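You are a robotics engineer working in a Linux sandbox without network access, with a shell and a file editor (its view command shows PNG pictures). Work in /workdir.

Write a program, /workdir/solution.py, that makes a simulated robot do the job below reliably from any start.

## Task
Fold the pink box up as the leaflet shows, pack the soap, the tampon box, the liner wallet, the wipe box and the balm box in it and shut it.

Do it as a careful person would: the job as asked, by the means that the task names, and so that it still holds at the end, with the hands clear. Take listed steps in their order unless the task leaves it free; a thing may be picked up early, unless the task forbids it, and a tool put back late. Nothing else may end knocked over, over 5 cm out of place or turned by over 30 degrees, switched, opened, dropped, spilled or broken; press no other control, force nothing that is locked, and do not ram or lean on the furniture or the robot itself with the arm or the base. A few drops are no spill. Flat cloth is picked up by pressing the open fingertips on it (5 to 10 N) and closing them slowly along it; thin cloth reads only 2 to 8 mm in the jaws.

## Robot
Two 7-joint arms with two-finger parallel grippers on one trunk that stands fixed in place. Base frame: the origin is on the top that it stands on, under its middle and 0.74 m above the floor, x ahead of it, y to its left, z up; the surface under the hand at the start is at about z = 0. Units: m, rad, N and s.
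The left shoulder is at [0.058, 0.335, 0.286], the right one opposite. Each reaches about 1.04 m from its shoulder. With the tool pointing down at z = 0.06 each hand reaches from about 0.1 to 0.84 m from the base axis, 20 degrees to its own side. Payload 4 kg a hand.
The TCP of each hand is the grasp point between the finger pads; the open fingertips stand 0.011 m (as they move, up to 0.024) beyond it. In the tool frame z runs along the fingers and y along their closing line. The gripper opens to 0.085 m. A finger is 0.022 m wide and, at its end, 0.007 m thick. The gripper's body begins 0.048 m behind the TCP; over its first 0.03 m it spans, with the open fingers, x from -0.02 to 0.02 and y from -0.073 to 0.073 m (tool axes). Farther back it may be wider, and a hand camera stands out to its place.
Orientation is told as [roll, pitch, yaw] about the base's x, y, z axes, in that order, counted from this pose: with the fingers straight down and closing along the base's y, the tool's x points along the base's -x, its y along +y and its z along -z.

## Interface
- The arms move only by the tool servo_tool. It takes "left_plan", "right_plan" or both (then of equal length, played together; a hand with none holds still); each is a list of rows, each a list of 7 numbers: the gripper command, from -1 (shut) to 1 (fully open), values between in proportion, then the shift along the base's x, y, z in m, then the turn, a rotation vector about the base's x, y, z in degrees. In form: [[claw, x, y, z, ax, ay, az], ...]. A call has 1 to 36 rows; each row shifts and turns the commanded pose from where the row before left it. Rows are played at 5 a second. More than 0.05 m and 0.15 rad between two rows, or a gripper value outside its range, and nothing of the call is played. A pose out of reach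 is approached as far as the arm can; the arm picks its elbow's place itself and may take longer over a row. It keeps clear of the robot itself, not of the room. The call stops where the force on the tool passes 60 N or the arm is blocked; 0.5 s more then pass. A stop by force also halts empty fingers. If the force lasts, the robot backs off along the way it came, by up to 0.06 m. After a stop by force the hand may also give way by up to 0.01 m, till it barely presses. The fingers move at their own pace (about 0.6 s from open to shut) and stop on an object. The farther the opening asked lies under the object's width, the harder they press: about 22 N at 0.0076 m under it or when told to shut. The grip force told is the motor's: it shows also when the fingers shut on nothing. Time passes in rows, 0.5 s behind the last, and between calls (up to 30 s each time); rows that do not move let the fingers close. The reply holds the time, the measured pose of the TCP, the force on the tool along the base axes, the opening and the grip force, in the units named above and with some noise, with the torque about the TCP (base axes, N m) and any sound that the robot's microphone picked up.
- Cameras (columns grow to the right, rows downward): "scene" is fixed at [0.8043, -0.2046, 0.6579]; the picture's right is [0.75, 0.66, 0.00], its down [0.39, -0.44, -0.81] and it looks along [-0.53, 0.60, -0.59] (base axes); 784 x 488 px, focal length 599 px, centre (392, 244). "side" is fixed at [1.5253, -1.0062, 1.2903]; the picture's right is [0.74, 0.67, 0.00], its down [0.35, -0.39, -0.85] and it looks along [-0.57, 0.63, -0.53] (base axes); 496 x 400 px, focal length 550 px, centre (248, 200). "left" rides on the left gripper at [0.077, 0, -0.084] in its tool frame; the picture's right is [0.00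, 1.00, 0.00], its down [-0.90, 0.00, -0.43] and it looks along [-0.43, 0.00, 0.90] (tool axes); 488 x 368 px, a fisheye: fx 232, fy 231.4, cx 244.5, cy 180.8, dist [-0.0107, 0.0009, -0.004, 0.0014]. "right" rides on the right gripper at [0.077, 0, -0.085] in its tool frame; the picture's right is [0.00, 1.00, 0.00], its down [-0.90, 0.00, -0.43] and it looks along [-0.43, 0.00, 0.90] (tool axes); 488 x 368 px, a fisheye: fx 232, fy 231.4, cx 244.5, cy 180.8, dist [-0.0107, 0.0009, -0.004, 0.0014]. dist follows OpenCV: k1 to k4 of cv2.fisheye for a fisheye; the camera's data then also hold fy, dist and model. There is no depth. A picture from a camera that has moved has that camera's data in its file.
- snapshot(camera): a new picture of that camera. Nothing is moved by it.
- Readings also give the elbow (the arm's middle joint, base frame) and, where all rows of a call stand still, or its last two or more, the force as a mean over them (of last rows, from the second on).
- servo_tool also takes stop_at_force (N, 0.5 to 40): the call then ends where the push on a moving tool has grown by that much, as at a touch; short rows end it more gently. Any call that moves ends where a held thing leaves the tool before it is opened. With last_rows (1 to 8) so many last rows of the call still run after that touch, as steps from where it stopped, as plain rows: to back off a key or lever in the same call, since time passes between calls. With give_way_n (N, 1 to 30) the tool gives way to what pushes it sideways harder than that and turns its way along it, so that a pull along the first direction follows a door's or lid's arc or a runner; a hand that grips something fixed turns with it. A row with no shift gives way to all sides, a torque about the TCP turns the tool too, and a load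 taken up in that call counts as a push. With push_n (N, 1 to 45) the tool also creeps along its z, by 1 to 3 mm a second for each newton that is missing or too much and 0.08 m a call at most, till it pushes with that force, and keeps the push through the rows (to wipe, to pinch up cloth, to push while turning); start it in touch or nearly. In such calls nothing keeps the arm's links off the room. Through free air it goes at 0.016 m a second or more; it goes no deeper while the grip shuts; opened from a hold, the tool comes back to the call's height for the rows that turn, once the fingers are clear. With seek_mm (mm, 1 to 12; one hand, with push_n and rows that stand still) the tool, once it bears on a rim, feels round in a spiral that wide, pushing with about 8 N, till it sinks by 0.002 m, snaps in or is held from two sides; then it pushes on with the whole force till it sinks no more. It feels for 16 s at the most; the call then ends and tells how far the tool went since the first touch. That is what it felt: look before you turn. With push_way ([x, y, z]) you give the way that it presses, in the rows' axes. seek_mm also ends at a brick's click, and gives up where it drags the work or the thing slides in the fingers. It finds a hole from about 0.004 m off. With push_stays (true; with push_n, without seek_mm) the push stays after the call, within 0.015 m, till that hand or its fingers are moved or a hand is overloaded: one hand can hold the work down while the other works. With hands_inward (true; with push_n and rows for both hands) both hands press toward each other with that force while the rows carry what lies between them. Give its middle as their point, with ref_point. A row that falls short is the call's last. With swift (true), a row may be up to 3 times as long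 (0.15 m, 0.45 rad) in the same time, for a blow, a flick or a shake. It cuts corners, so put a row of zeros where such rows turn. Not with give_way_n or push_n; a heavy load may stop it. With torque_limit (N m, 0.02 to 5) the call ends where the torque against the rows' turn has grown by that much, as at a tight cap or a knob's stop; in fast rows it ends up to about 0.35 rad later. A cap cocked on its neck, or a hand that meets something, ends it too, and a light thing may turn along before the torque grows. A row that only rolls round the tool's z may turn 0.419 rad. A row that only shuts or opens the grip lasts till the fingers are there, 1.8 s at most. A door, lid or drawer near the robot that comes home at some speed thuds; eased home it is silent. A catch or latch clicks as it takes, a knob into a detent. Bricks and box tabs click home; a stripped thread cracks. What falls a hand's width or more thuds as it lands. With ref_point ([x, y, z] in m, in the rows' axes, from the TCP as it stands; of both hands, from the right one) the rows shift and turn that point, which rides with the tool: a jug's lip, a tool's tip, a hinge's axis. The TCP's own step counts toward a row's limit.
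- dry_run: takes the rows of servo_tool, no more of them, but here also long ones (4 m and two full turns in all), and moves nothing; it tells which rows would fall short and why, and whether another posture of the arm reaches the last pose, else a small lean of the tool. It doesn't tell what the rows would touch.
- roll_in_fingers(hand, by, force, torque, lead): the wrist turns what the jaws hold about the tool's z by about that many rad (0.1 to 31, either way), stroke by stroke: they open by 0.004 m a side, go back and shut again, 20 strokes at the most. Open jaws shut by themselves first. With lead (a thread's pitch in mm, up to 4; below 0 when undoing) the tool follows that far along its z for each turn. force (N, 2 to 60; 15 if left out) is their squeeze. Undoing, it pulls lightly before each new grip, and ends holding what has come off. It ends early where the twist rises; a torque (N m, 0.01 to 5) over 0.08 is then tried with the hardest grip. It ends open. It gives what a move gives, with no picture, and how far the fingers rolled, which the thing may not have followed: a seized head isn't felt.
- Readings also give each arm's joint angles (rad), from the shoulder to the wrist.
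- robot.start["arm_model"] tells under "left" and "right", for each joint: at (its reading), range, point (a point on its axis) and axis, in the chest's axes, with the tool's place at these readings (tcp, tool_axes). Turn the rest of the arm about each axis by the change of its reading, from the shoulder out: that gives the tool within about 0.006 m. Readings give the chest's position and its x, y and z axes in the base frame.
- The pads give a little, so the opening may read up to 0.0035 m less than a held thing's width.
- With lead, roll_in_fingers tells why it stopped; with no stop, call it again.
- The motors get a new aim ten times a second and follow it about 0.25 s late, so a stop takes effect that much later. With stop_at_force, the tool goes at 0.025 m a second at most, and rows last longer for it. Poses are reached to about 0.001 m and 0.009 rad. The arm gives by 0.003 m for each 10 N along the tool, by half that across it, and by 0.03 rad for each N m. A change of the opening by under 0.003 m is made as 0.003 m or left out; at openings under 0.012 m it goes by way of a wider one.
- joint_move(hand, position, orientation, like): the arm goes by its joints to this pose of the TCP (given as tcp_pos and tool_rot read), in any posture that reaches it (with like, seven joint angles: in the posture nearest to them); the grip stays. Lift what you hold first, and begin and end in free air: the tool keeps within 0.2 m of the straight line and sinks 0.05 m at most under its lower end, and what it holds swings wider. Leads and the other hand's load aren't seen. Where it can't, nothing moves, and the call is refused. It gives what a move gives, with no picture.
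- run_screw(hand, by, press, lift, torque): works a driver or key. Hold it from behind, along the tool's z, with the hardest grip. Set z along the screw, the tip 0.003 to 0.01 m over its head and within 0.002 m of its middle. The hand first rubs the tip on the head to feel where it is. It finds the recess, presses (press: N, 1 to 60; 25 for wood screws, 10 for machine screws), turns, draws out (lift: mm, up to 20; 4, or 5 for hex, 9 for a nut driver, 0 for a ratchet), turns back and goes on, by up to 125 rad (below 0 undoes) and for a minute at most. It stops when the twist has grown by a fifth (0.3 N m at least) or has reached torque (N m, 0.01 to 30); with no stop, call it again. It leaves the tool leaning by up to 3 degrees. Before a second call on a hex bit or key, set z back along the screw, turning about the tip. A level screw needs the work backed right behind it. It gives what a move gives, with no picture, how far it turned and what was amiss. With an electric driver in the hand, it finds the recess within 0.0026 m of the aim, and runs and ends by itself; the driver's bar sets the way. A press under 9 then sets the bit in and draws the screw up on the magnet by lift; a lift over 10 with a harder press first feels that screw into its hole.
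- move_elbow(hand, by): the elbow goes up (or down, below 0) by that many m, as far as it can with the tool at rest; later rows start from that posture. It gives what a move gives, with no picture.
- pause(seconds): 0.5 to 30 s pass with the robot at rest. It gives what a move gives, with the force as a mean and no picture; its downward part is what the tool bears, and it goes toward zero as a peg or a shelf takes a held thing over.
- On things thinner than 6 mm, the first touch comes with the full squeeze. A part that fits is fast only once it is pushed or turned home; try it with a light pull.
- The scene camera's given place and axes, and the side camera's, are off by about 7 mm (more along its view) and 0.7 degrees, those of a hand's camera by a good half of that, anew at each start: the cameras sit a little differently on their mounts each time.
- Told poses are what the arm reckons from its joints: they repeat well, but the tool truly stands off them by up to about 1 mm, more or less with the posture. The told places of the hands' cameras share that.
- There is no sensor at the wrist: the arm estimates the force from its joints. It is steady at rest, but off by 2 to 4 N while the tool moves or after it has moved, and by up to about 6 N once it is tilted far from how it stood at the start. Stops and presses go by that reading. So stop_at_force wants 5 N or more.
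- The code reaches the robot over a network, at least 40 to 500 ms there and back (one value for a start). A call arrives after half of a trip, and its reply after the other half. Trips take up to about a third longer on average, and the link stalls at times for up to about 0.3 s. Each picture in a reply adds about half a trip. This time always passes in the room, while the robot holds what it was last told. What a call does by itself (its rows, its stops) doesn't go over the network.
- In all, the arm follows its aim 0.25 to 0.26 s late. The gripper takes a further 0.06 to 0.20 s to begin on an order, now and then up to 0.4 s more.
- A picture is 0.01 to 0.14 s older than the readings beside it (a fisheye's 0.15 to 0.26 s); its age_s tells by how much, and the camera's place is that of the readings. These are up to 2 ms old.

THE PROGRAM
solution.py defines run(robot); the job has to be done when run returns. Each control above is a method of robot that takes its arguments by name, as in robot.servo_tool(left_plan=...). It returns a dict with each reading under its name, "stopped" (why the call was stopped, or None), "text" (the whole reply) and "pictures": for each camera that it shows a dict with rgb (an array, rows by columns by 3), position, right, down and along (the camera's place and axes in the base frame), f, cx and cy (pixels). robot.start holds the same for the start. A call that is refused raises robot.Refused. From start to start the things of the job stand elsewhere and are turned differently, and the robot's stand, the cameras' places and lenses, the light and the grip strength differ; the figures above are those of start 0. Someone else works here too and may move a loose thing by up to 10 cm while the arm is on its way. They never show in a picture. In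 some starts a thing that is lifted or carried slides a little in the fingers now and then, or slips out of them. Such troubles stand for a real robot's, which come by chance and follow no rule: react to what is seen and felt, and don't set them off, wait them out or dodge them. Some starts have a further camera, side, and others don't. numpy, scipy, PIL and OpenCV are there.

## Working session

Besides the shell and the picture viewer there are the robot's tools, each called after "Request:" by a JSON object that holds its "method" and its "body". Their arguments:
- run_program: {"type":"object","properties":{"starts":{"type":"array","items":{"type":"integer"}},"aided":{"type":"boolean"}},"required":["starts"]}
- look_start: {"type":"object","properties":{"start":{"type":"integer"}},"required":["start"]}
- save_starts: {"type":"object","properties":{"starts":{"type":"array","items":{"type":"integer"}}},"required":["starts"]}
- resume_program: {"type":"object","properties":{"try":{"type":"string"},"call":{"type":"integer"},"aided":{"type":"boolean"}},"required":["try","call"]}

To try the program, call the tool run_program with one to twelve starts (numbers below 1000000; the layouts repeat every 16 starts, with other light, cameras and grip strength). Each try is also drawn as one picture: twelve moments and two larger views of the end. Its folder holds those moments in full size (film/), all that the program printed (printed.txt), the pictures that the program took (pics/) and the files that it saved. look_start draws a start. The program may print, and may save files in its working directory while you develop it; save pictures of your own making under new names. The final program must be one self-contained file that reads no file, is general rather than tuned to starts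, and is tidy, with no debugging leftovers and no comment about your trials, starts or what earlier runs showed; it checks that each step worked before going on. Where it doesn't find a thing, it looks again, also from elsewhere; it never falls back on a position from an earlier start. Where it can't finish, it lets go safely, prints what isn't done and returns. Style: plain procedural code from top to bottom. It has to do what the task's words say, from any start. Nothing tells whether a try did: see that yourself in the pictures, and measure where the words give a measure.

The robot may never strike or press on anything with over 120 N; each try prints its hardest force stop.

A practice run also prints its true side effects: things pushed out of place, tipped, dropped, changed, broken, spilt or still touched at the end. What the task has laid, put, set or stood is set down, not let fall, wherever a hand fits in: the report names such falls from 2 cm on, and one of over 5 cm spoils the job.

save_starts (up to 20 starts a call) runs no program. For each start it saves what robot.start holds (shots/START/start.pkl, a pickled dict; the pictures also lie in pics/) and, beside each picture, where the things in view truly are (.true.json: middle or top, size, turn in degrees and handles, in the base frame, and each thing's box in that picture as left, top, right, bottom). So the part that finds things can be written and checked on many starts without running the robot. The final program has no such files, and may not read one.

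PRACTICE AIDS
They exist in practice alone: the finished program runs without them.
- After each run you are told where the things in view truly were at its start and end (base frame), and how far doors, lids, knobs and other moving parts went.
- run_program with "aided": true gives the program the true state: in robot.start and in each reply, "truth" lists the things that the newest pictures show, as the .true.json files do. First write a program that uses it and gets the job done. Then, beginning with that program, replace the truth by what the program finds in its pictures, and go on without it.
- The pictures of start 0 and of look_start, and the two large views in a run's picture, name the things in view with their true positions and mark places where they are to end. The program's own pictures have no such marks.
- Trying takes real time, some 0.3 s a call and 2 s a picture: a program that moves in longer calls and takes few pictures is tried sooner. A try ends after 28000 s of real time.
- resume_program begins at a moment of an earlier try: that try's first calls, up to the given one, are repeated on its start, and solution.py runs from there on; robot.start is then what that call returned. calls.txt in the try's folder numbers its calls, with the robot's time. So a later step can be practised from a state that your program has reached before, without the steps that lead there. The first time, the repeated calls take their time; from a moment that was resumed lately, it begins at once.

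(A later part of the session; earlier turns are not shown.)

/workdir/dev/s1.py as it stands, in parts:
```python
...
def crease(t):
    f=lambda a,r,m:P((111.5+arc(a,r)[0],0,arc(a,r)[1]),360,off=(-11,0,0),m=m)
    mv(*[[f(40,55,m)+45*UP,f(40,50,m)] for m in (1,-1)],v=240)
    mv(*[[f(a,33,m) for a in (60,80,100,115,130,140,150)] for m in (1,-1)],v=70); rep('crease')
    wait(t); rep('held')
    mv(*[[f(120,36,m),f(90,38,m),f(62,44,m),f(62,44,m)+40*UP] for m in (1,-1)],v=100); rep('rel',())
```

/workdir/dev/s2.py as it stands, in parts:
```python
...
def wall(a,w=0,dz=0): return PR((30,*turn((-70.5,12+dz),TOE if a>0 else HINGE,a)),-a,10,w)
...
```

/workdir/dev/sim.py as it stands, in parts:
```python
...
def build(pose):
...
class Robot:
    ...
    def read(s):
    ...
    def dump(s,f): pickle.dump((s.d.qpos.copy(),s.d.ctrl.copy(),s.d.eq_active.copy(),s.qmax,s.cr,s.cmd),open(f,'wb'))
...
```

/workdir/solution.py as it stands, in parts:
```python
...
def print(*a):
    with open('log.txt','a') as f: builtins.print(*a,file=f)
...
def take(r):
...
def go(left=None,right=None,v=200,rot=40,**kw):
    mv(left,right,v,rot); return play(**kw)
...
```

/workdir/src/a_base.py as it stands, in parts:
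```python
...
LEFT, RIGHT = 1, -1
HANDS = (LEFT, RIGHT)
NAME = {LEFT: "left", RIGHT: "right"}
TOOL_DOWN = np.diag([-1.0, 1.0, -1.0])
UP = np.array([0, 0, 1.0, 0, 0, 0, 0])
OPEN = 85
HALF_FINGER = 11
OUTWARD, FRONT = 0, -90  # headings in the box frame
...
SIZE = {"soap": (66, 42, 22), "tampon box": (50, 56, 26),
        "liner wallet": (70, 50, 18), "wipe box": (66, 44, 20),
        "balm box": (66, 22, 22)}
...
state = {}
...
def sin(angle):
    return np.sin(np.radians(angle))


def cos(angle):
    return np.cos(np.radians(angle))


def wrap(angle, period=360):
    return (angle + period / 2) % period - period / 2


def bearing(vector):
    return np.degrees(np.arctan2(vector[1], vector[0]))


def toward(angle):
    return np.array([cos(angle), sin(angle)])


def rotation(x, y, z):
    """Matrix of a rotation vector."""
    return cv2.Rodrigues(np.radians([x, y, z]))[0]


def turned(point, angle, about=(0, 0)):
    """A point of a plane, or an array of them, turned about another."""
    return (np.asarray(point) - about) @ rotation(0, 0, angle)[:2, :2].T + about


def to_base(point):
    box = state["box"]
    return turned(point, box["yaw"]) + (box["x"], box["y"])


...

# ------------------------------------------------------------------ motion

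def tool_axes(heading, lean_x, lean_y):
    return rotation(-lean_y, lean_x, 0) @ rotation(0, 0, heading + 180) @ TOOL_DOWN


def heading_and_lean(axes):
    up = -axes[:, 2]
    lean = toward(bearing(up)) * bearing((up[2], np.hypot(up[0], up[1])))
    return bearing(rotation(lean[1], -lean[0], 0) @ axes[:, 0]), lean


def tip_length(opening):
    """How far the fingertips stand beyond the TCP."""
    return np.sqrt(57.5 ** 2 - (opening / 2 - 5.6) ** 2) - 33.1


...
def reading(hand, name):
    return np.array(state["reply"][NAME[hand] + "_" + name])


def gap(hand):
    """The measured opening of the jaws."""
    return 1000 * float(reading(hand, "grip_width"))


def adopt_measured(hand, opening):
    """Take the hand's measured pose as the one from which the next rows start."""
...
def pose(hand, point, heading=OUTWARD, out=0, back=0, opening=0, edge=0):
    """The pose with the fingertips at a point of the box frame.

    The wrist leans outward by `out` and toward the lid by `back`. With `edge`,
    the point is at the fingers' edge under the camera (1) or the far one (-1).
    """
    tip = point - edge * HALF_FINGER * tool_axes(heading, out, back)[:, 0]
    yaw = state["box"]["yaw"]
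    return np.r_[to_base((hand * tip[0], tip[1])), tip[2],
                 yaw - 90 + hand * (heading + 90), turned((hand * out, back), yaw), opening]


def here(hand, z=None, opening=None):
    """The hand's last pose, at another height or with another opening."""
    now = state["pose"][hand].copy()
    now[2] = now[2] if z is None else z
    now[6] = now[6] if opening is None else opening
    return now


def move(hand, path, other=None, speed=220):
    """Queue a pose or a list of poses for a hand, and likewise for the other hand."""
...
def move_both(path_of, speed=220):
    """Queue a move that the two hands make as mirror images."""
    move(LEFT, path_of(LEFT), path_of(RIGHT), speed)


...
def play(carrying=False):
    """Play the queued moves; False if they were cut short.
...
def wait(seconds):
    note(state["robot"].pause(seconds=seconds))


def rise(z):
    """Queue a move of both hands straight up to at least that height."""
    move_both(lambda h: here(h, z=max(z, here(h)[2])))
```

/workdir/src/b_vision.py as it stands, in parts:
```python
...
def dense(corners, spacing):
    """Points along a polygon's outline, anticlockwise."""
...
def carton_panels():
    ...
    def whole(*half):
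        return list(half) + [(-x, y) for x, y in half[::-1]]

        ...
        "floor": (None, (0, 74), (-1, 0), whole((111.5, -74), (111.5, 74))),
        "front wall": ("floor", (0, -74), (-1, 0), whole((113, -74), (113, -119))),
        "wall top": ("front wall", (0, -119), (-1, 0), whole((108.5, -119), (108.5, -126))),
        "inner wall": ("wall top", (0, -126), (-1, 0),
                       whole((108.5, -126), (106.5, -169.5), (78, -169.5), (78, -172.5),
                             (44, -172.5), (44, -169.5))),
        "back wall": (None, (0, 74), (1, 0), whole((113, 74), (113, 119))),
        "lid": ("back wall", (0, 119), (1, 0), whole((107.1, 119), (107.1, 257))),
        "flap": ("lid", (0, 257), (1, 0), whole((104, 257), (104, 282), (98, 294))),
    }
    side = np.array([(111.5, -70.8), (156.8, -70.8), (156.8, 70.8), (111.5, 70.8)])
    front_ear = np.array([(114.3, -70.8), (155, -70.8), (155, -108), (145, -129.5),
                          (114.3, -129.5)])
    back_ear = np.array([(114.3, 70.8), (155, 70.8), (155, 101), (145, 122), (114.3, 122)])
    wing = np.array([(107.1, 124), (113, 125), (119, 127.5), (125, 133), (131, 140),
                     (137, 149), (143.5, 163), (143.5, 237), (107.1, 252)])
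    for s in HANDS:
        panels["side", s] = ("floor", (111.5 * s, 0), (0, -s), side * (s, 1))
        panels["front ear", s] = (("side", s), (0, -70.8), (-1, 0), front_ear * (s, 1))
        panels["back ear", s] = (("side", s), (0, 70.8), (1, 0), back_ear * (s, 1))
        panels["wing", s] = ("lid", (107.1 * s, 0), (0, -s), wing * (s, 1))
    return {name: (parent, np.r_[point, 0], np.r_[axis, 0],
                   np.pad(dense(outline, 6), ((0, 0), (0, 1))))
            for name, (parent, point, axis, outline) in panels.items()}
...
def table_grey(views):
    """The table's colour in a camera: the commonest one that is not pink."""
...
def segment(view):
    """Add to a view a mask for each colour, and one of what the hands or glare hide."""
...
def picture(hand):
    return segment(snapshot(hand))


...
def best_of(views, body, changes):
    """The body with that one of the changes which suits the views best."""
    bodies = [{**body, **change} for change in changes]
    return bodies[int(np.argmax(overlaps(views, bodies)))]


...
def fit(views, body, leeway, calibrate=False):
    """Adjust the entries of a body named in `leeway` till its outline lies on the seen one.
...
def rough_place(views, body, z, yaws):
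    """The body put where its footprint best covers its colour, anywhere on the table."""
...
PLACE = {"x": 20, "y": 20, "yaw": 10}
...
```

```bash
cd /workdir
python3 - <<'E'
s=open('src/b_vision.py').read()
s=s.replace("whole((104, 257), (104, 282), (98, 294))","whole((104, 257), (98, 278), (90, 294.5))").replace("(145, 122), (114.3, 122)","(145, 122), (114.3, 124)").replace("(143.5, 163), (143.5, 237), (107.1, 252)","(144, 163), (144, 237), (107.1, 252)")
open('src/b_vision.py','w').write(s)
s=open('src/a_base.py').read()
a=s.index("def to_base"); b=s.index("# ------------------------------------------------------------------ motion")
s=s[:a]+'''def frame_yaw():
    """The box frame's yaw; a carton that lies the wrong way round counts as turned."""
    return 90 + wrap(state["box"]["yaw"] - 90, 180)


def place_of(body):
    return np.array([body["x"], body["y"]])


def to_base(point):
    return turned(point, frame_yaw()) + place_of(state["box"])


def to_box(point):
    return turned(point - place_of(state["box"]), -frame_yaw())


'''+s[b:]
s=s.replace('    yaw = state["box"]["yaw"]\n','    yaw = frame_yaw()\n')
open('src/a_base.py','w').write(s)
E
cat > src/c_things.py <<'E'
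# ----------------------------------------------------------------- looking

def survey():
    """Pictures of the whole table from both hands, from three sides."""
    views = []
    rise(130)
    for left, right in (((340, 520, 250, 90), (330, 130, 250, 90)),
                        ((340, 480, 250, 0), (290, 150, 190, 0)),
                        ((340, 370, 190, -90), (330, -50, 250, -90))):
        move(LEFT, left + (0, 0, OPEN), right + (0, 0, OPEN))
        views += [snapshot(hand) for hand in HANDS]
    return views


def find_everything():
    """Find the flat carton and the things, and calibrate the hands' cameras on the carton."""
    views = [dict(state["robot"].start["pictures"][NAME[hand]], hand=hand) for hand in HANDS]
    for _ in range(3):
        views += survey()
        state["mount"] = {hand: np.zeros(6) for hand in HANDS}
        state["grey"] = {hand: table_grey([view for view in views if view["hand"] == hand])
                         for hand in HANDS}
        views = [segment(view) for view in views]
        blank = rough_place(views, {"name": "box"}, 3, range(-90, 270, 6))
        state["box"] = fit(views, blank, PLACE, calibrate=True)
        state["things"] = {name: find_thing(views, name) for name in SIZE}
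        if state["box"]["match"] > 0.85 and all(state["things"].values()):
            return
        views = []
    raise RuntimeError("the flat box and the five things were not all found")


def rest_pose(hand):
    """Beside the box, out of the other hand's way."""
    x, y = place_of(state["box"])
    return np.array([max(x, 350), y + 220 * hand, 150, 90 * hand, 0, 0, here(hand)[6]])


def locate(view, folds):
    """Update the box's place and the angles of the named creases; False if it is not there."""
    box = fit([view], state["box"], PLACE)
    for name in folds:
        box = best_of([view], box, [{}] + [{name: angle} for angle in range(0, 101, 10)])
    box = fit([view], box, {**PLACE, **dict.fromkeys(folds, 8)})
    if box["match"] > 0.85:
        state["box"] = box
    return box["match"] > 0.85


def look(hand, *folds, y=0):
    """Look at the box from above, and measure the angles of the named creases."""
    for attempt in range(3):
        rise(75)
        move(hand, pose(hand, (-10, y, 165 + 25 * attempt), opening=OPEN), rest_pose(-hand))
        view = picture(hand)
        if locate(view, folds):
            return [state["box"][name] for name in folds]
        views = [segment(view) for view in survey()] if attempt else [view]
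        yaws = state["box"]["yaw"] + np.arange(-48, 49, 6)
        state["box"] = rough_place(views, state["box"], 10, yaws)
    raise RuntimeError("the box is not to be seen in the shape that it should have")


# -------------------------------------------------------------- the things

# For each thing, its place in the box and the offset at which it comes down.
SLOT = {"soap": ((-8, -23), (0, 0)), "tampon box": ((-71, -16), (-5, 0)),
        "liner wallet": ((45, 31), (0, 7)), "wipe box": ((-30, 35), (-3, 7)),
        "balm box": ((63, -23), (5, 0))}

# Places beside the work area, where things are put out of the way.
SIDINGS = {RIGHT: [(365, -325), (410, -250), (315, -250), (315, -325), (410, -325)],
           LEFT: [(370, 480), (370, 400), (370, 570)]}
WORK_HALF_WIDTH = 205


def hand_for(thing):
    return LEFT if thing["y"] > 150 else RIGHT


def footprint(thing):
    corners = dense([(-1, -1), (1, -1), (1, 1), (-1, 1)], 0.25) * thing["size"][:2] / 2
    return turned(corners, thing["yaw"]) + place_of(thing)


def clearance(points, name):
    """The least distance of the points from the other things and from the box's walls."""
    blocks = [(place_of(thing), thing["yaw"], thing["size"][:2])
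              for thing in state["things"].values() if thing["name"] != name]
    if state["box"].get("front wall", 0) > 45:
        walls = [((0, -71), (226, 10))]
        walls += [((111.5 * s, 0), (3, 148)) for s in HANDS]
        walls += [((86 * s, 71), (51, 3)) for s in HANDS]
        blocks += [(to_base(middle), frame_yaw(), size) for middle, size in walls]
    return min((abs(turned(points - middle, -yaw)) - np.divide(size, 2)).max(axis=1).min()
               for middle, yaw, size in blocks)


def finger_points(grip):
    """Points around the two fingers, seen from above."""
    points = [(x, s * (grip[6] / 2 + y)) for x in (-11, 0, 11) for y in (0, 5, 10, 15)
              for s in HANDS]
    return turned(points, grip[3]) + grip[:2]


def in_reach(hand, target):
    shoulder = state["shoulder"][hand]
    wrist = target[:3] - 330 * tool_axes(*target[3:6])[:, 2] - shoulder
    return 258 < np.linalg.norm(wrist) < 700 and abs(target[3] - bearing(wrist)) < 150


def grip_pose(place, thing, heading, lean, opening):
    """Jaws around a thing at that place, with the wrist leaning along the heading."""
    z = thing["z"] + max(thing["size"][2] - 14, 3 + HALF_FINGER * sin(abs(lean)))
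    return np.r_[place, z, heading, lean * toward(heading), opening]


def choose_grip(hand, thing):
    """The best heading and lean to take a thing with, and its width across the jaws."""
    grips = []
    for quarter in range(4):
        heading = wrap(thing["yaw"] + 90 * quarter)
        width = thing["size"][1 - quarter % 2]
        for lean in range(-33, 34, 3):
            grip = grip_pose(place_of(thing), thing, heading, lean, min(OPEN, width + 16))
            if in_reach(hand, grip):
                cramped = max(0, 3 - clearance(finger_points(grip), thing["name"]))
                cost = abs(lean) + 22 * (quarter % 2) + 10 * cramped + abs(heading) / 20
                grips.append((cost, heading, lean, width))
    if not grips:
        raise RuntimeError("the %s is out of reach" % thing["name"])
    return min(grips)[1:]


def travel(hand, target, other=None):
    """Queue a straight move that is bent outward where it would pass close to the shoulder."""
    path = np.linspace(here(hand), target, 5)
    shoulder = state["shoulder"][hand][:2]
    radius = np.linalg.norm(path[:, :2] - shoulder, axis=1)
    least = np.minimum(np.linspace(radius[0], radius[-1], 5), 275)
    path[:, :2] = shoulder + (path[:, :2] - shoulder) * np.maximum(1, least / radius)[:, None]
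    move(hand, path[1:] if np.any(least > radius + 1) else target, other)


def search(name):
    """Look all over the table for a thing that is not where it was."""
    views = [segment(view) for view in survey()]
    thing = find_thing(views, name)
    if not thing:
        raise RuntimeError("the %s was not found" % name)
    state["things"][name] = thing
    move_both(rest_pose)


def approach(name):
    """Hover over a thing till it is seen to lie where it was expected; gives hand and grip."""
    for _ in range(6):
        thing = state["things"][name]
        hand = hand_for(thing)
        heading, lean, _ = choose_grip(hand, thing)
        hover = grip_pose(place_of(thing), thing, heading, lean, OPEN)
        hover[:3] -= 85 * tool_axes(*hover[3:6])[:, 2]
        rise(90)
        if np.linalg.norm(here(-hand)[:2] - hover[:2]) < 300:
            move(-hand, [370, thing["y"] - 320 * hand, 150, -90 * hand, 0, 0, OPEN])
        travel(hand, hover)
        views = [picture(hand)]
        seen = find_thing(views, name)
        if not seen or seen["match"] < 0.85:
            move(hand, hover + np.r_[-50 * toward(heading), 70, 0, 0, 0, 0])
            seen = find_thing(views + [picture(hand)], name)
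        if not seen or seen["match"] < 0.5:
            search(name)
            continue
        state["things"][name] = seen
        grip = choose_grip(hand, seen)
        if np.linalg.norm(place_of(seen) - place_of(thing)) < 12 and abs(grip[0] - heading) < 15:
            return hand, grip
    raise RuntimeError("the %s could not be made out" % name)


def holds(hand, width):
    return abs(gap(hand) - width + 1) < 4.5


def pick_up(hand, name, heading, lean, width):
    """Take a thing and lift it just over the others; False if it is not in the jaws."""
    thing = state["things"][name]
    around = grip_pose(place_of(thing), thing, heading, lean, min(OPEN, width + 16))
    move(hand, around + 55 * UP)
    move(hand, around, speed=90)
    if play():
        move(hand, [here(hand, opening=width - 10)] * 3)
        play()
        if holds(hand, width):
            move(hand, here(hand) + 33 * UP, speed=120)
            return play(carrying=True) and holds(hand, width)
    move(hand, [here(hand, opening=around[6])] * 3)
    return False


def put_down(hand, width, target, offset=(0, 0)):
    """Lower the held thing beside the target, slide it there and let go."""
    beside = target + np.r_[offset, 0, 0, 0, 0, 0]
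    move(hand, [beside + 2 * UP, target], speed=80)
    arrived = play(carrying=True) and holds(hand, width)
    move(hand, [here(hand, opening=width + 5)] * 3)
    move(hand, here(hand, z=90))
    return arrived


def over_walls(hand, target):
    """Queue the carrying of a thing to above the target: low, and higher only at the box."""
    path = np.linspace(here(hand), target, 13)
    high = np.all(abs(to_box(path[:, :2]) - (0, 90)) < (190, 240), axis=1)
    high &= state["box"].get("front wall", 0) > 45
    path[:, 2] = target[2] + np.where(high, 56, 33)
    steps = np.flatnonzero(high[1:] != high[:-1])
    for index in sorted({0, *steps, *(steps + 1), 12}):
        travel(hand, path[index])


def set_aside(hand, name, heading, lean, width):
    """Move a thing to a free place beside the work area, where it is easy to take."""
    thing = state["things"][name]
    options = []
    for rank, place in enumerate(SIDINGS[hand]):
        yaw = 90 * hand
        for turn in (0, -180 * hand):
            moved = {**thing, "x": place[0], "y": place[1], "z": 0, "yaw": yaw}
            facing = yaw + turn - 90 * hand * (width != thing["size"][1])
            target = grip_pose(place, moved, facing, lean, width + 16)
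            if in_reach(hand, target):
                room = clearance(np.vstack([footprint(moved), finger_points(target)]), name)
                options.append((rank + 0.5 * bool(turn) - 10 * min(room, 6), target, moved))
    if not options:
        raise RuntimeError("there is no place for the %s within reach" % name)
    _, target, moved = min(options, key=lambda option: option[0])
    target[6] = width - 10
    if pick_up(hand, name, heading, lean, width):
        over_walls(hand, target)
        if play(carrying=True) and holds(hand, width) and put_down(hand, width, target):
            state["things"][name] = moved
            return
    recover(hand, name, width)


def recover(hand, name, width):
    """After a carry that went wrong, let go and find out where the thing is."""
    if holds(hand, width):
        move(hand, here(hand, z=state["things"][name]["size"][2] - 10), speed=40)
        play()
        move(hand, [here(hand, opening=width + 8)] * 3)
    move(hand, [here(hand, z=90), here(hand, z=170, opening=OPEN)])
    seen = find_thing([picture(hand)], name)
    if seen and seen["match"] > 0.6:
        state["things"][name] = seen
    else:
        search(name)


def clear_work_area():
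    """Put aside the things that lie where the box is to be folded."""
    for _ in range(10):
        in_the_way = [thing for thing in state["things"].values()
                      if abs(footprint(thing)[:, 1]).min() < WORK_HALF_WIDTH]
        if in_the_way:
            name = min(in_the_way, key=lambda thing: thing["y"])["name"]
            hand, grip = approach(name)
            set_aside(hand, name, *grip)
            continue
        rise(90)
        move(RIGHT, (320, -110, 220, -90, 0, 0, OPEN))
        view = picture(RIGHT)
        for name in SIZE:
            seen = find_thing([view], name)
            if seen and seen["match"] > 0.75:
                state["things"][name] = seen
        if all(abs(footprint(thing)[:, 1]).min() >= WORK_HALF_WIDTH
               for thing in state["things"].values()):
            return
    raise RuntimeError("the work area could not be cleared")


def is_packed(thing):
    """Whether a thing lies flat in its own place in the box."""
    miss = to_box(place_of(thing)) - SLOT[thing["name"]][0]
    return (thing["size"] == SIZE[thing["name"]] and np.all(abs(miss) < 7)
            and abs(to_box(footprint(thing))[:, 0]).max() < 100
            and abs(wrap(thing["yaw"] - frame_yaw(), 180)) < 12)


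def pack(name):
    """Put a thing in its place in the box."""
    slot, offset = SLOT[name]
    for _ in range(7):
        hand, (heading, lean, width) = approach(name)
        thing = state["things"][name]
        if is_packed(thing):
            return
        if width != SIZE[name][1] or abs(lean) > 16 or hand != hand_for_slot(name, hand):
            set_aside(hand, name, heading, lean, width)
            continue
        target = grip_pose(to_base(slot), {**thing, "z": 3}, frame_yaw() - 90 + 90 * hand, lean,
                           width - 10)
        offset_in_base = turned(offset, frame_yaw())
        if pick_up(hand, name, heading, lean, width):
            over_walls(hand, target + np.r_[offset_in_base, 0, 0, 0, 0, 0])
            if (play(carrying=True) and holds(hand, width)
                    and put_down(hand, width, target, offset_in_base)):
                move(hand, pose(hand, (hand * slot[0] - 45, 0, 130), opening=OPEN))
                view = picture(hand)
                locate(view, ())
                state["things"][name] = find_thing([view], name) or thing
                if is_packed(state["things"][name]):
                    return
                continue
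        recover(hand, name, width)
    raise RuntimeError("the %s could not be put in its place" % name)


def hand_for_slot(name, hand):
    return hand


def pack_things():
    state["box"].update({"floor": 0, "back wall": 14, "lid": 3})
    look(RIGHT, "back wall", "flap", y=30)
    move(LEFT, (370, 330, 150, 90, 0, 0, OPEN))
    for name in SIZE:
        pack(name)
        hand = RIGHT if here(RIGHT)[1] > -150 else LEFT
        move(hand, (370, 300 * hand, 110, 90 * hand, 0, 0, OPEN))


E
cat > src/d_carton.py <<'E'
# -------------------------------------------------------------- the carton

# How far ahead of the robot the box's middle lies: with the inner wall's edge
# past the table's edge, with the front wall on the table, and with the lid in reach.
X_ROLL, X_PRESS, X_LID = 385, 372, 400
TOE, HEEL = (-75.5, 0), (74, 1.5)  # the floor's front and back edge, as (Y, Z)


def behind_panel(angle, radius):
    """A point on the outer face of a raised panel, as (distance from its crease, height)."""
    return (radius * cos(angle) + 1.5 * sin(angle),
            max(0.3, 1.5 + radius * sin(angle) - 1.5 * cos(angle)))


def lift_panel(hand, finger, length):
    """Queue the raising of a panel that lies flat on the table.

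    finger(d, z) is the pose with the fingers' edge at d from the crease. They
    press on the panel's edge and take it up by friction. It springs back, but
    stays high enough for them to get under it and push it upright.
    """
    press = 12
    move(hand, [finger(length + 6, -1), finger(length - press, -1)],
         [here(-hand), here(-hand) + finger(press / 4, 0) - finger(0, 0)], speed=50)
    move(hand, [finger(*((length - press + angle / 25) * toward(angle)))
                for angle in (5.5, 11, 17, 24.5, 33.5, 43, 52, 61)], speed=60)
    move(hand, [finger(length + 5, 0.8 * length), finger(length + 5, 2)], speed=150)
    move(hand, [finger(length - 7, 2)]
         + [finger((length - 5) * cos(angle), length * sin(angle) - 11)
            for angle in range(25, 86, 10)], speed=70)


def floor_hold(hand, x, y, out):
    """Shut fingers on the box's floor, the wrist leaning forward too if the reach needs it."""
    for forward in range(0, 31, 3):
        hold = pose(hand, (x, y, 0), bearing((out, -forward)), out, -forward)
        if in_reach(hand, hold):
            break
    return hold


def side_finger(hand, distance, z):
    return pose(hand, (111.5 + distance, 0, z), edge=-1)


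def side_over(hand):
    return [side_finger(hand, *behind_panel(angle, 32)) for angle in (100, 115, 130, 140, 150)]


def side_release(hand):
    path = [side_finger(hand, *behind_panel(*at)) for at in ((120, 36), (90, 38), (62, 44))]
    return path + [path[-1] + 40 * UP]


def side_of(hand):
    """The name of the side that lies toward a hand."""
    return "side", hand if sin(state["box"]["yaw"]) > 0 else -hand


def fold_side(hand):
    """Fold a side up and over, while the other hand holds the floor down."""
    side, length = side_of(hand), 45.3

    def finger(distance, z):
        return side_finger(hand, distance, z)

    for _ in range(4):
        hold = floor_hold(-hand, 25, 0, 12)
        move(hand, [finger(length + 6, 70), finger(length + 6, 8)], [hold + 70 * UP, hold + 8 * UP])
        move(-hand, hold - 7 * UP, speed=40)
        lift_panel(hand, finger, length)
        move(hand, side_over(hand), speed=70)
        move(hand, side_release(hand), [here(-hand)] * 3 + [hold + 75 * UP], speed=150)
        play()
        state["box"][side] = 70
        if look(hand, side)[0] > 50:
            return
    raise RuntimeError("a side did not come up")


def drag_box(hand, x, y, yaw):
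    """Queue the move of a hand that grips the box, which brings the box to that place."""
    box, grip = state["box"], here(hand)
    turn = wrap(yaw - box["yaw"] - 45) + 45  # a half turn swings the lid round by the left
    for part in np.linspace(0, 1, 2 + int(abs(turn) / 8))[1:]:
        place = turned(grip[:2], part * turn, place_of(box)) + part * ((x, y) - place_of(box))
        move(hand, np.r_[place, grip[2], grip[3] + part * turn, turned(grip[4:6], part * turn), 0],
             speed=110)
    box.update(x=x, y=y, yaw=yaw)


def holds_card(hand, thickness):
    return abs(gap(hand) - thickness) < 1.4 + thickness / 6


def bring_box():
    """Take the carton by its raised side to between the arms, with its lid toward the robot."""
    hand = RIGHT
    side = side_of(hand)
    for _ in range(4):
        box = state["box"]
        angle = np.clip(box[side], 55, 85)
        above, grip = (pose(hand, (111.5 + up * cos(angle), 20, 1.5 + up * sin(angle)), FRONT,
                            90 - angle, opening=40) for up in (75, 15))
        move(hand, above, (380, 470, 150, 90, 0, 0, 0) if hand == RIGHT else rest_pose(RIGHT))
        move(hand, grip, speed=120)
        move(hand, [here(hand, opening=0)] * 3, speed=60)
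        if play() and holds_card(hand, 3):
            turn = wrap(90 - box["yaw"], 180)
            drag_box(hand, X_ROLL, 0.6 * box["y"], box["yaw"] + 0.4 * turn)
            drag_box(hand, X_ROLL, 0, box["yaw"] + 0.6 * turn)
            drag_box(hand, X_ROLL, 0, 90)
            play()
        move(hand, [here(hand, opening=30)] * 2, speed=100)
        move(hand, here(hand) - np.r_[60 * tool_axes(*here(hand)[3:6])[:, 2], 0, 0, 0, 0])
        flat = LEFT if side_of(RIGHT) == side else RIGHT
        look(flat, side)
        box, hand = state["box"], -flat
        if abs(box["x"] - X_ROLL) < 8 and abs(box["y"]) < 12 and abs(wrap(box["yaw"] - 90)) < 4:
            return flat
    raise RuntimeError("the box could not be brought between the arms")


def fold_sides():
    """Steps 1 and 2: both sides up, and held over till their creases have set."""
    look(RIGHT)
    fold_side(RIGHT)
    fold_side(bring_box())
    for _ in range(3):
        move_both(lambda h: [side_finger(h, 43, 85), side_finger(h, 40, 32)])
        move_both(lambda h: [side_finger(h, *behind_panel(a, 33)) for a in (60, 80)] + side_over(h),
                  speed=70)
        if play():
            wait(20)
            move_both(side_release, speed=100)
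        state["box"].update({("side", s): 85 for s in HANDS})
        if min(look(LEFT, ("side", LEFT), ("side", RIGHT))) > 76:
            return
    raise RuntimeError("the sides do not stay up")


def sweep_ears(hand):
    """Sweep the two ears of a side in, and on against that side so that they stay in."""
    hold = floor_hold(-hand, 50, 0, 15)
    for end in (1, -1):
        arc = [pose(hand, (111.5 - radius * sin(angle), end * (70.8 + radius * cos(angle)), 7))
               for angle, radius in ((-45, 47), (-25, 38), (0, 37), (25, 38), (50, 38), (75, 38),
                                     (100, 38), (125, 38))]
        if end > 0:
            move(hand, [arc[0] + 60 * UP, arc[0]], [hold + 70 * UP, hold + 8 * UP], speed=200)
            move(-hand, hold - 6 * UP, speed=40)
        else:
            move(hand, [arc[0] + 53 * UP, arc[0]], speed=200)
        move(hand, arc[1:] + [pose(hand, (x, end * 36, 7)) for x in (90, 94, 94)], speed=100)
        move(hand, [pose(hand, (88, end * 34, 20)), pose(hand, (88, end * 30, 60))], speed=200)
    upright = ((140, 60), (140, 33), (121, 33), (121, 33), (140, 40), (140, 75))
    move(hand, [pose(hand, (x, 0, z)) for x, z in upright],
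         [here(-hand)] * 5 + [hold + 75 * UP], speed=200)
    play()


def fold_ears():
    """Step 3: the four ears in."""
    for hand in HANDS:
        ears = ("front ear", hand), ("back ear", hand)
        for _ in range(3):
            sweep_ears(hand)
            state["box"].update(dict.fromkeys(ears, 89))
            if min(look(hand, ("side", hand), *ears)) > 65:
                break
        else:
            raise RuntimeError("the ears do not stay in")


def on_inner_wall(front, curl, radius):
    """(Y, Z) of a point on the inner wall, which is curled by `curl` from the front wall."""
    point = (45 * toward(front) + 7 * toward(front + min(0.8 * curl, 95))
             + radius * toward(front + curl) + 1.5 * toward(front + curl - 90))
    return np.array([-74 - point[0], 1.5 + point[1]])


def roll_front():
    """Raise the front wall, roll it over the ears and pin the inner wall's edge on the floor."""
    def finger(point, edge=1, back=0):
        return pose(RIGHT, (50, *point), FRONT, back=back, edge=-edge)

    hold = floor_hold(LEFT, 65, 35, 15)
    move(RIGHT, [finger((-179, 80)), finger((-179, 8))], [hold + 80 * UP, hold + 8 * UP])
    move(RIGHT, finger((-179, -12)), hold - 8 * UP, speed=50)
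    move(RIGHT, finger((-161.5, -12)), speed=50)
    for front, curl, under in ((2, 3, 8), (4, 6, 8), (9, 12, 7), (16, 18, 6), (26, 20, 5),
                               (38, 20, 4), (50, 20, 3), (62, 20, 3)):
        move(RIGHT, finger(on_inner_wall(front, curl, 43.5) + (under, -12)), speed=60 + front)
    move(RIGHT, [finger(on_inner_wall(*at)) for at in ((76, 22, 31), (89, 28, 32))], speed=100)
    for front, curl, radius, edge, back in (
            (89, 45, 32, 1, 5), (89, 60, 32, 1, 10), (89, 75, 32, 1, 15), (85, 90, 32, 1, 20),
            (85, 104, 32, 1, 26), (85, 118, 32, 1, 32), (87, 130, 34, 1, 32),
            (90, 150, 21, -1, 30), (90, 160, 28, -1, 25)):
        move(RIGHT, finger(on_inner_wall(front, curl, radius), edge, back), speed=40)
    move(RIGHT, [finger((-52, 12), -1, 17), finger((-47, 6), -1, 9), finger((-46, -2), -1, 2)],
         speed=40)
    return play()


def wall_jaws(hand, outer, opening, z=7):
    """Jaws across the front wall, with the outer pad at that Y."""
    return pose(hand, (58, outer + opening / 2, z), out=8, opening=opening)


def pinch_front(hand, leave=None):
    """Squeeze the inner wall against the front wall; the other hand leaves in between."""
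    move(hand, [here(hand, z=max(65, here(hand)[2])), wall_jaws(hand, -90, 64, 65)])
    move(hand, wall_jaws(hand, -90, 64), speed=120)
    move(hand, [wall_jaws(hand, -77, 50)] + [wall_jaws(hand, -76, 33)] * 2, speed=60)
    if leave is not None:
        move(-hand, leave)
    move(hand, [wall_jaws(hand, -74, 20)] + [wall_jaws(hand, -70.5, 0)] * 4, speed=60)
    return play() and holds_card(hand, 9.5)


def seat_tabs():
    """Press on the wall's top, which drives the tabs into their slots."""
    move_both(lambda h: [pose(h, (60, -71, z), out=12) for z in (75, 53)])
    move_both(lambda h: pose(h, (60, -71, 40), out=12), speed=40)
    play()


def fold_front():
    """Steps 4 and 5: the front wall up, rolled over and locked."""
    state["heard"] = ""
    for attempt in range(3):
        rolled = roll_front()
        away = [pose(RIGHT, (50, -28, 12), FRONT), pose(RIGHT, (60, -20, 70), FRONT, out=8)]
        shut = rolled and pinch_front(LEFT, away)
        if rolled and not shut and gap(LEFT) > 12:
            shut = pinch_front(RIGHT)
            move(RIGHT, [here(RIGHT, opening=36)] * 3 + [here(RIGHT, z=70, opening=36)])
        if shut:
            drag_box(LEFT, X_PRESS, 0, 90)
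        move(LEFT, [here(LEFT, opening=36)] * 3, speed=60)
        rise(75)
        if shut:
            seat_tabs()
        state["box"].update({"front wall": 90, "wall top": 90, "inner wall": 90})
        state["box"].update({("side", s): 90 for s in HANDS})
        if look(LEFT, "front wall")[0] > 78 and "click" in state["heard"]:
            return
        break
    raise RuntimeError("the front wall did not lock")


def pitched(hand, point, pitch, out=0, opening=0):
    """Jaws across Y: the hand leans outward, and is then pitched toward the lid."""
    heading, lean = heading_and_lean(rotation(-pitch, 0, 0) @ tool_axes(0, out, 0))
    return pose(hand, point, heading, *lean, opening=opening)


def tray_grip(tilt, opening=0, above=0):
    """The left hand on the front wall of the tray, tipped onto its toe (or heel, below 0)."""
    point = turned((-70.5, 12 + above), tilt, TOE if tilt > 0 else HEEL)
    return pitched(LEFT, (30, *point), -tilt, 10, opening)


def flap_grip(tilt, angle, radius=190, opening=0):
    """The right hand on the straight flap, with the back wall at that angle to the tray."""
    point = turned(HEEL, tilt, TOE) + radius * toward(tilt + angle)
    return pitched(RIGHT, (35, *point), max(90 - tilt - angle, -12), 0, opening)


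def fold_back():
    """Step 6 and the flap of step 7. It ends with the right hand holding the lid down.

    The tray is tipped back to start the crease, and forward to offer the flap
    to the right hand. That raises the back wall, and lays the lid down again
    with the flap upright.
    """
    for _ in range(3):
        move(LEFT, tray_grip(0, 30, 58), pose(RIGHT, (200, 40, 250), opening=80))
        move(LEFT, [tray_grip(0, 30)] + [tray_grip(0)] * 4, speed=120)
        if play() and holds_card(LEFT, 9.5):
            drag_box(LEFT, X_LID, 0, 90)
            move(LEFT, [tray_grip(tilt) - 2 * UP for tilt in range(-8, -49, -8)])
            move(LEFT, [tray_grip(tilt) for tilt in (*range(-40, 1, 8), *np.arange(7.5, 46, 7.5))])
            over = flap_grip(45, 15, 250, 80)
            move(RIGHT, [over - (0, 120, 0, 0, 0, 0, 0), over])
            move(RIGHT, [flap_grip(45, 15, opening=80)] + [flap_grip(45, 15)] * 3)
            if play() and holds_card(RIGHT, 3):
                break
            move(RIGHT, [here(RIGHT, opening=80), over, over - (0, 160, 0, 0, 0, 0, 0)])
            move(LEFT, [tray_grip(tilt) for tilt in range(40, -1, -8)])
        move(LEFT, [here(LEFT, opening=30)] * 3)
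        state["box"]["back wall"] = 13
        look(LEFT, "back wall", y=30)
    else:
        raise RuntimeError("the lid could not be taken by its flap")
    path = np.linspace((45, 15), (0, 93), 10)[1:]
    move(LEFT, [tray_grip(tilt) for tilt, _ in path], [flap_grip(*at, 191) for at in path])
    move(RIGHT, [flap_grip(0, angle, 191) for angle in (100, 108)])
    move(RIGHT, [pose(RIGHT, (35, 74 + 184 * cos(angle), 7.5 + 184 * sin(angle)))
                 for angle in range(90, -1, -10)])
    move(RIGHT, here(RIGHT) - 9 * UP, speed=40)
    move(LEFT, [tray_grip(tilt) for tilt in (-8, -16, -22)] + [tray_grip(-22, 50)] * 3
         + [tray_grip(-22, 50, 60)], speed=150)
    if not (play() and holds_card(RIGHT, 3)):
        raise RuntimeError("the lid slipped from the fingers")
    state["box"].update({"floor": 17, "back wall": 0, "flap": 90})


def look_at_wing(hand):
    """Look at the lid while the other hand holds it down; gives the wing's angle."""
    wing = "wing", hand
    state["box"].setdefault(wing, 0)
    for z in (150, 190):
        move(hand, [here(hand, z=max(75, here(hand)[2])), pose(hand, (95, 130, z), opening=OPEN)])
        if locate(picture(hand), ("floor", "flap", wing)):
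            return state["box"][wing]
    raise RuntimeError("the lid is not to be seen where it is held")


def fold_wing(hand):
    """Fold a wing right over onto the lid, from where it springs back to just past upright."""
    length = 36.8

    def finger(distance, z):
        return pose(hand, (107.1 + distance, 215, z + 1.2), back=-12, edge=-1)

    look_at_wing(hand)
    for _ in range(4):
        move(hand, [finger(length + 6, 75), finger(length + 6, 8)])
        lift_panel(hand, finger, length)
        move(hand, [finger(*behind_panel(angle, 25)) for angle in (100, 115, 130, 145, 160)]
             + [finger(-25, 1)] * 8, speed=70)
        move(hand, [finger(*behind_panel(130, 28)), finger(*behind_panel(95, 30)), finger(8, 32)],
             speed=150)
        play()
        state["box"]["wing", hand] = 95
        if look_at_wing(hand) > 72:
            return
    raise RuntimeError("a wing of the lid did not come up")


def fold_wings():
    """The rest of step 7: each hand folds its wing while the other holds the lid down."""
    fold_wing(LEFT)
    hold = pose(LEFT, (55, 205, 0), out=6)
    move(LEFT, [hold + 75 * UP, hold + 10 * UP])
    move(LEFT, hold - 7 * UP, speed=40)
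    move(RIGHT, [here(RIGHT, z=8)] + [here(RIGHT, z=8, opening=40)] * 2)
    state["box"]["flap"] = 52
    fold_wing(RIGHT)
    move(LEFT, hold + 75 * UP, speed=80)


def on_lid(rise_angle, radius, off):
    """(Y, Z) of a point `off` the outer face of the lid, which stands open by rise_angle."""
    return np.array([74, 46.5]) + turned((-radius, 1.5 + off), -rise_angle)


def lid_finger(point, back=0):
    return pose(RIGHT, (0, *point), FRONT, back=back, edge=1)


def lid_press(angle, radius, off=0):
    back = min(36, 0.8 * (90 - angle))
    return lid_finger(on_lid(angle, radius, off + 22 * max(0, sin(back - angle))), back)


def front_finger(y, z, forward=0, opening=0):
    return pose(LEFT, (0, y, z), FRONT, back=-forward, opening=opening, edge=-1)


def raise_lid():
    """The left hand holds the front wall, and the right one pushes the lid up and over."""
    def jaws(z, opening, y=0):
        return pitched(LEFT, (55, y - 70.5, z), 0, 22, opening)

    move(LEFT, jaws(110, 28), lid_finger((280, 150)))
    move(LEFT, jaws(55, 28), lid_finger((280, 90)))
    move(LEFT, jaws(14, 28), lid_finger((278, 30)), speed=120)
    move(LEFT, [jaws(14, 0)] * 4, lid_finger((268, 8)))
    if not (play() and holds_card(LEFT, 9.5)):
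        move(LEFT, [here(LEFT, opening=28)] * 3)
        rise(130)
        return False
    move(RIGHT, [lid_finger((74 + 184 * cos(angle), 184 * sin(angle) - 26 + angle / 8))
                 for angle in range(10, 91, 10)], speed=170)
    move(RIGHT, [lid_press(80, 123), lid_press(70, 124), lid_press(60, 125)], speed=150)
    move(LEFT, [jaws(14, 25, -3), jaws(14, 50, -15), jaws(14, 50, -15), jaws(66, 50, -15),
                pose(LEFT, (40, -125, 70), -40, 10, -14, 60)])
    return play()


def tuck_lid():
    """Bring the lid down against the left hand, which then guides the flap inside the wall."""
    move(LEFT, [front_finger(-118, 45, 28, 70), front_finger(-106, 36, 28, 70)])
    move(LEFT, front_finger(-75, 36, 28, 70), speed=80)
    move(RIGHT, [lid_press(50, 125, -1), lid_press(40, 125, -1), lid_press(28, 123, -1)], speed=120)
    move(LEFT, [front_finger(-100, 46, 14, 30), front_finger(-104, 46)],
         [lid_press(26, 72, -1), lid_press(13, 72, -2)])
    for y, z, forward, angle, off in (
            (-90, 48, 0, 13, -2), (-80, 52, 0, 15, -2), (-68, 54, 4, 17, -2), (-56, 58, 10, 18, -2),
            (-56, 58, 10, 13, -4), (-60, 58, 10, 8, -4), (-65, 58, 10, 4, -4)):
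        move(LEFT, front_finger(y, z, forward), lid_press(angle, 72, off), speed=40)
    move(LEFT, [front_finger(-78, 60, 14), front_finger(-75, 85, 14), front_finger(-38, 85, 14)])
    move(LEFT, front_finger(-38, 51, 14), lid_press(3, 72), speed=60)
    play()
    rise(120)


def lid_angle():
    """The lid's angle, as both hands see it from the sides."""
    move_both(lambda h: pose(h, (190, -10, 110), out=25, opening=OPEN))
    views = [picture(hand) for hand in HANDS]
    box = fit(views, {**state["box"], "back wall": 89, "lid": 91, "flap": 90}, PLACE)
    box = best_of(views, box, [{}] + [{"lid": angle, "flap": 52} for angle in range(0, 81, 10)])
    state["box"] = fit(views, box, {**PLACE, "lid": 8})
    return state["box"]["lid"] if state["box"]["match"] > 0.85 else 0


def shut_lid():
    """Step 8: the lid shut, with its wings and flap inside the walls."""
    for _ in range(3):
        look(LEFT, "back wall", y=30)
        if raise_lid():
            break
    else:
        raise RuntimeError("the lid could not be raised")
    tuck_lid()
    if lid_angle() < 86:
        raise RuntimeError("the lid does not stay shut")


E
cat > src/e_main.py <<'E'
# ----------------------------------------------------------------- the job

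STEPS = [("finding the box and the things", find_everything),
         ("clearing the work area", clear_work_area),
         ("folding the sides", fold_sides),
         ("folding the ears", fold_ears),
         ("folding the front wall", fold_front),
         ("folding the back wall and the flap", fold_back),
         ("folding the wings", fold_wings),
         ("packing the things", pack_things),
         ("shutting the lid", shut_lid)]


def wake_up(robot):
    start = robot.start
    state.clear()
    state.update(robot=robot, reply=start, heard="", queue=[], aim={}, pose={}, shoulder={})
    for hand in HANDS:
        shoulder = np.array(start["arm_model"][NAME[hand]]["point"][1])
        state["shoulder"][hand] = 1000 * (shoulder + start["chest position"])
        adopt_measured(hand, min(OPEN, gap(hand)))


def let_go():
    """Open the fingers where they are, and take the hands up."""
    play()
    move_both(lambda h: [here(h, opening=min(OPEN, gap(h) + 20))] * 3)
    rise(160)
    play()


def run(robot):
    wake_up(robot)
    for number, (_, step) in enumerate(STEPS):
        try:
            step()
        except (RuntimeError, robot.Refused) as trouble:
            let_go()
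            print("Stopped: %s." % trouble)
            print("Not done: %s." % ", ".join(title for title, _ in STEPS[number:]))
            return
    let_go()
    print("The box is folded, packed and shut.")
E
cat > dev/dbg.py <<'E'


# ======== debug wrapper (dev only)
import pickle as _pk, sys as _sys, time as _time, traceback as _tb
_D={'T':{},'seen':[],'n':0,'last':{}}
def _log(*a):
    with open('log.txt','a') as f: print(*a,file=f)
_AB={'left side':('LS',('side',-1)),'right side':('RS',('side',1)),'left front ear':('LFE',('front ear',-1)),'right front ear':('RFE',('front ear',1)),'left back ear':('LBE',('back ear',-1)),'right back ear':('RBE',('back ear',1)),'front wall':('FW','front wall'),'wall top':('WT','wall top'),'inner wall':('IW','inner wall'),'back wall':('BW','back wall'),'lid':('LID','lid'),'left lid wing':('LW',('wing',-1)),'right lid wing':('RW',('wing',1)),'lid flap':('FL','flap')}
_SH={k:a for a,k in _AB.values()}
def _truebox():
    b=_D['T']['pink box']; c=np.array(b['centre'])*1000; yaw=b['yaw']; ex=toward(yaw); ey=toward(yaw+90); num=0; den=1e4
    for n in _D['seen']:
        t=_D['T'][n]
        for k in ('centre','pivot'):
            if n[9:] in ['front wall','wall top','inner wall','back wall','lid','lid flap']: d=np.array(t[k][:2])*1000-c[:2]; num+=-(d@ex)*(d@ey); den+=(d@ey)**2
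            if n[9:] in ['left side','right side']: d=np.array(t[k][:2])*1000-c[:2]; num+=(d@ex)*(d@ey); den+=(d@ex)**2
    return c,yaw+np.degrees(num/den),b['tilt']
def _boxs(always=False):
    s=''
    if 'pink box' in _D['seen'] and 'box' in state:
        c,yaw,t=_truebox(); d=to_box(c[:2]); dy=wrap(yaw-state['box']['yaw'])
        if always or max(*abs(d),abs(c[2]-1.5),abs(dy)*2,t)>2.5: s+=' box(%.0f %.0f y%.1f%s)'%(*d,dy,' t%.0f'%t if t>1 else '')
    for n,(a,_) in _AB.items():
        if 'pink box '+n in _D['seen']:
            v=_D['T']['pink box '+n]['now']
            if abs(v-_D['last'].get(a,0))>=2: s+=' %s=%.0f'%(a,v); _D['last'][a]=v
    return s
def _who():
    f=_sys._getframe(1); L=[]
    while f: L.append(f.f_code.co_name); f=f.f_back
    return [n for n in L if n[0] not in '_<' and n not in('play','snapshot','picture','servo_tool','pause','locate','find_thing')][0]
class _Rob:
    def __init__(s,r): s.r=r; s.start=r.start; s.Refused=r.Refused; s._take(r.start)
    def _take(s,r):
        _D['seen']=[]
        for t in r.get('truth') or []: _D['T'][t['name']]=t; _D['seen'].append(t['name'])
        if r.get('heard'): _log('  heard',r['heard'])
        if r.get('stopped'): _log('  STOP',r['stopped'][:110])
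        for l in r['text'].split('\n'):
            if 'out of reach' in l: _log('  REACH',l[:20],l[58:170])
        return r
    def snapshot(s,**k): _D['n']+=1; return s._take(s.r.snapshot(**k))
    def pause(s,**k): _D['n']+=1; return s._take(s.r.pause(**k))
    def servo_tool(s,**k):
        _D['n']+=1; r=s._take(s.r.servo_tool(**k)); state['reply']=r; t=''
        if 'box' in state:
            for h in HANDS:
                p=1000*reading(h,'tcp_pos'); R=Rotation.from_euler('xyz',reading(h,'tool_rot')).as_matrix()@TOOL_DOWN; p=p+R[:,2]*tip_length(min(85,gap(h))); f=reading(h,'ft_force')
                if p[2]<70 or np.linalg.norm(f)>8 or r.get('stopped') or 1<gap(h)<12: t+=' %s(%.0f %.0f %.0f|%.0f %.0f %.0f|w%.0f)'%(NAME[h][0].upper(),*to_box(p[:2]),p[2],*turned(f[:2],-frame_yaw()),f[2],gap(h))
        t+=_boxs()
        if t: _log(('[%d|%.0f] %s%s'%(_D['n'],r['time_s'],_who(),t)).replace('-0 ','0 ').replace('-0|','0|'))
        return r
_locate,_find=locate,find_thing
def locate(view,folds):
    ok=_locate(view,folds); b=state['box']
    _log(('  see %s m%.2f (%.0f %.0f %.1f) '%(ok,b['match'],b['x'],b['y'],b['yaw'])+' '.join('%s~%.0f'%(_SH.get(k,k),b[k]) for k in folds)+_boxs(True)).replace('-0 ','0 ')); return ok
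def find_thing(views,name,*a,**k):
    t=_find(views,name,*a,**k); s='  %s %s: '%(_who(),name[:4])
    if t:
        s+='(%.0f %.0f %.0f) h%d m%.2f'%(t['x'],t['y'],t['yaw'],t['size'][2],t['match'])
        if name in _D['T']: u=_D['T'][name]; s+=' err(%.0f %.0f %.0f) z%.0f'%(t['x']-1000*u['centre'][0],t['y']-1000*u['centre'][1],wrap(t['yaw']-u['yaw']-90*(name[0]=='t'),180),1000*u['centre'][2])
    if _who()!='clear_work_area' or t: _log(s.replace('-0 ','0 '))
    return t
def _wrapstep(i,f):
    def _g():
        play(); _log('== %d %s call %d t %.0f cpu %.0f'%(i,f.__name__,_D['n'],state['reply']['time_s'],_time.process_time()))
        _pk.dump((_D['n'],{k:v for k,v in state.items() if k not in('robot','reply')}),open('stage%d.pkl'%i,'wb'))
        if i>=globals().get('_END',99): raise RuntimeError('dev end')
        try: f()
        except Exception as e: _log('FAIL',repr(e) if isinstance(e,RuntimeError) else _tb.format_exc()); raise
        if i==0: _log('  blank m%.2f'%state['box']['match'],_boxs(True),'grip',reading(1,'grip_force'))
        if i==len(_ALL)-1: _log('DONE')
    return _g
_ALL=[(t,_wrapstep(i,f)) for i,(t,f) in enumerate(STEPS)]
_run,_wake=run,wake_up
def wake_up(robot):
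    if '_RES' not in globals(): return _wake(robot)
    _D['n'],st=_pk.loads(_RES); state.update(st,robot=robot); wait(.5)
def run(robot):
    STEPS[:]=_ALL[globals().get('_FROM',0):]; _run(_Rob(robot))
E
cat > dev/build.py <<'E'
#!/usr/bin/env python3
# build.py [dbg] [end=N] [from=TRY:STAGE] [extra.py]
import sys,glob,pickle
s=''.join(open(f).read() for f in sorted(glob.glob('/workdir/src/*.py')))
o=dict(a.split('=') for a in sys.argv[1:] if '=' in a)
if len(sys.argv)>1: s+=open('/workdir/dev/dbg.py').read()
if 'end' in o: s+='_END=%s\n'%o['end']
if 'from' in o:
    t,k=o['from'].split(':'); d=glob.glob('/workdir/runs/'+t+'*')[0]; b=open(d+'/stage%s.pkl'%k,'rb').read(); s+='_FROM=%s\n_RES=%r\n'%(k,b); print(d,'call',pickle.loads(b)[0])
for a in sys.argv[1:]:
    if a.endswith('.py'): s+=open(a).read()
compile(s,'s','exec'); open('/workdir/solution.py','w').write(s)
E
chmod +x dev/build.py; dev/build.py dbg; python3 -m pyflakes solution.py 2>&1 | head; wc -l src/*
```

```text
python3.13: No module named pyflakes
  233 src/a_base.py
  315 src/b_vision.py
  335 src/c_things.py
  432 src/d_carton.py
   43 src/e_main.py
 1358 total
```

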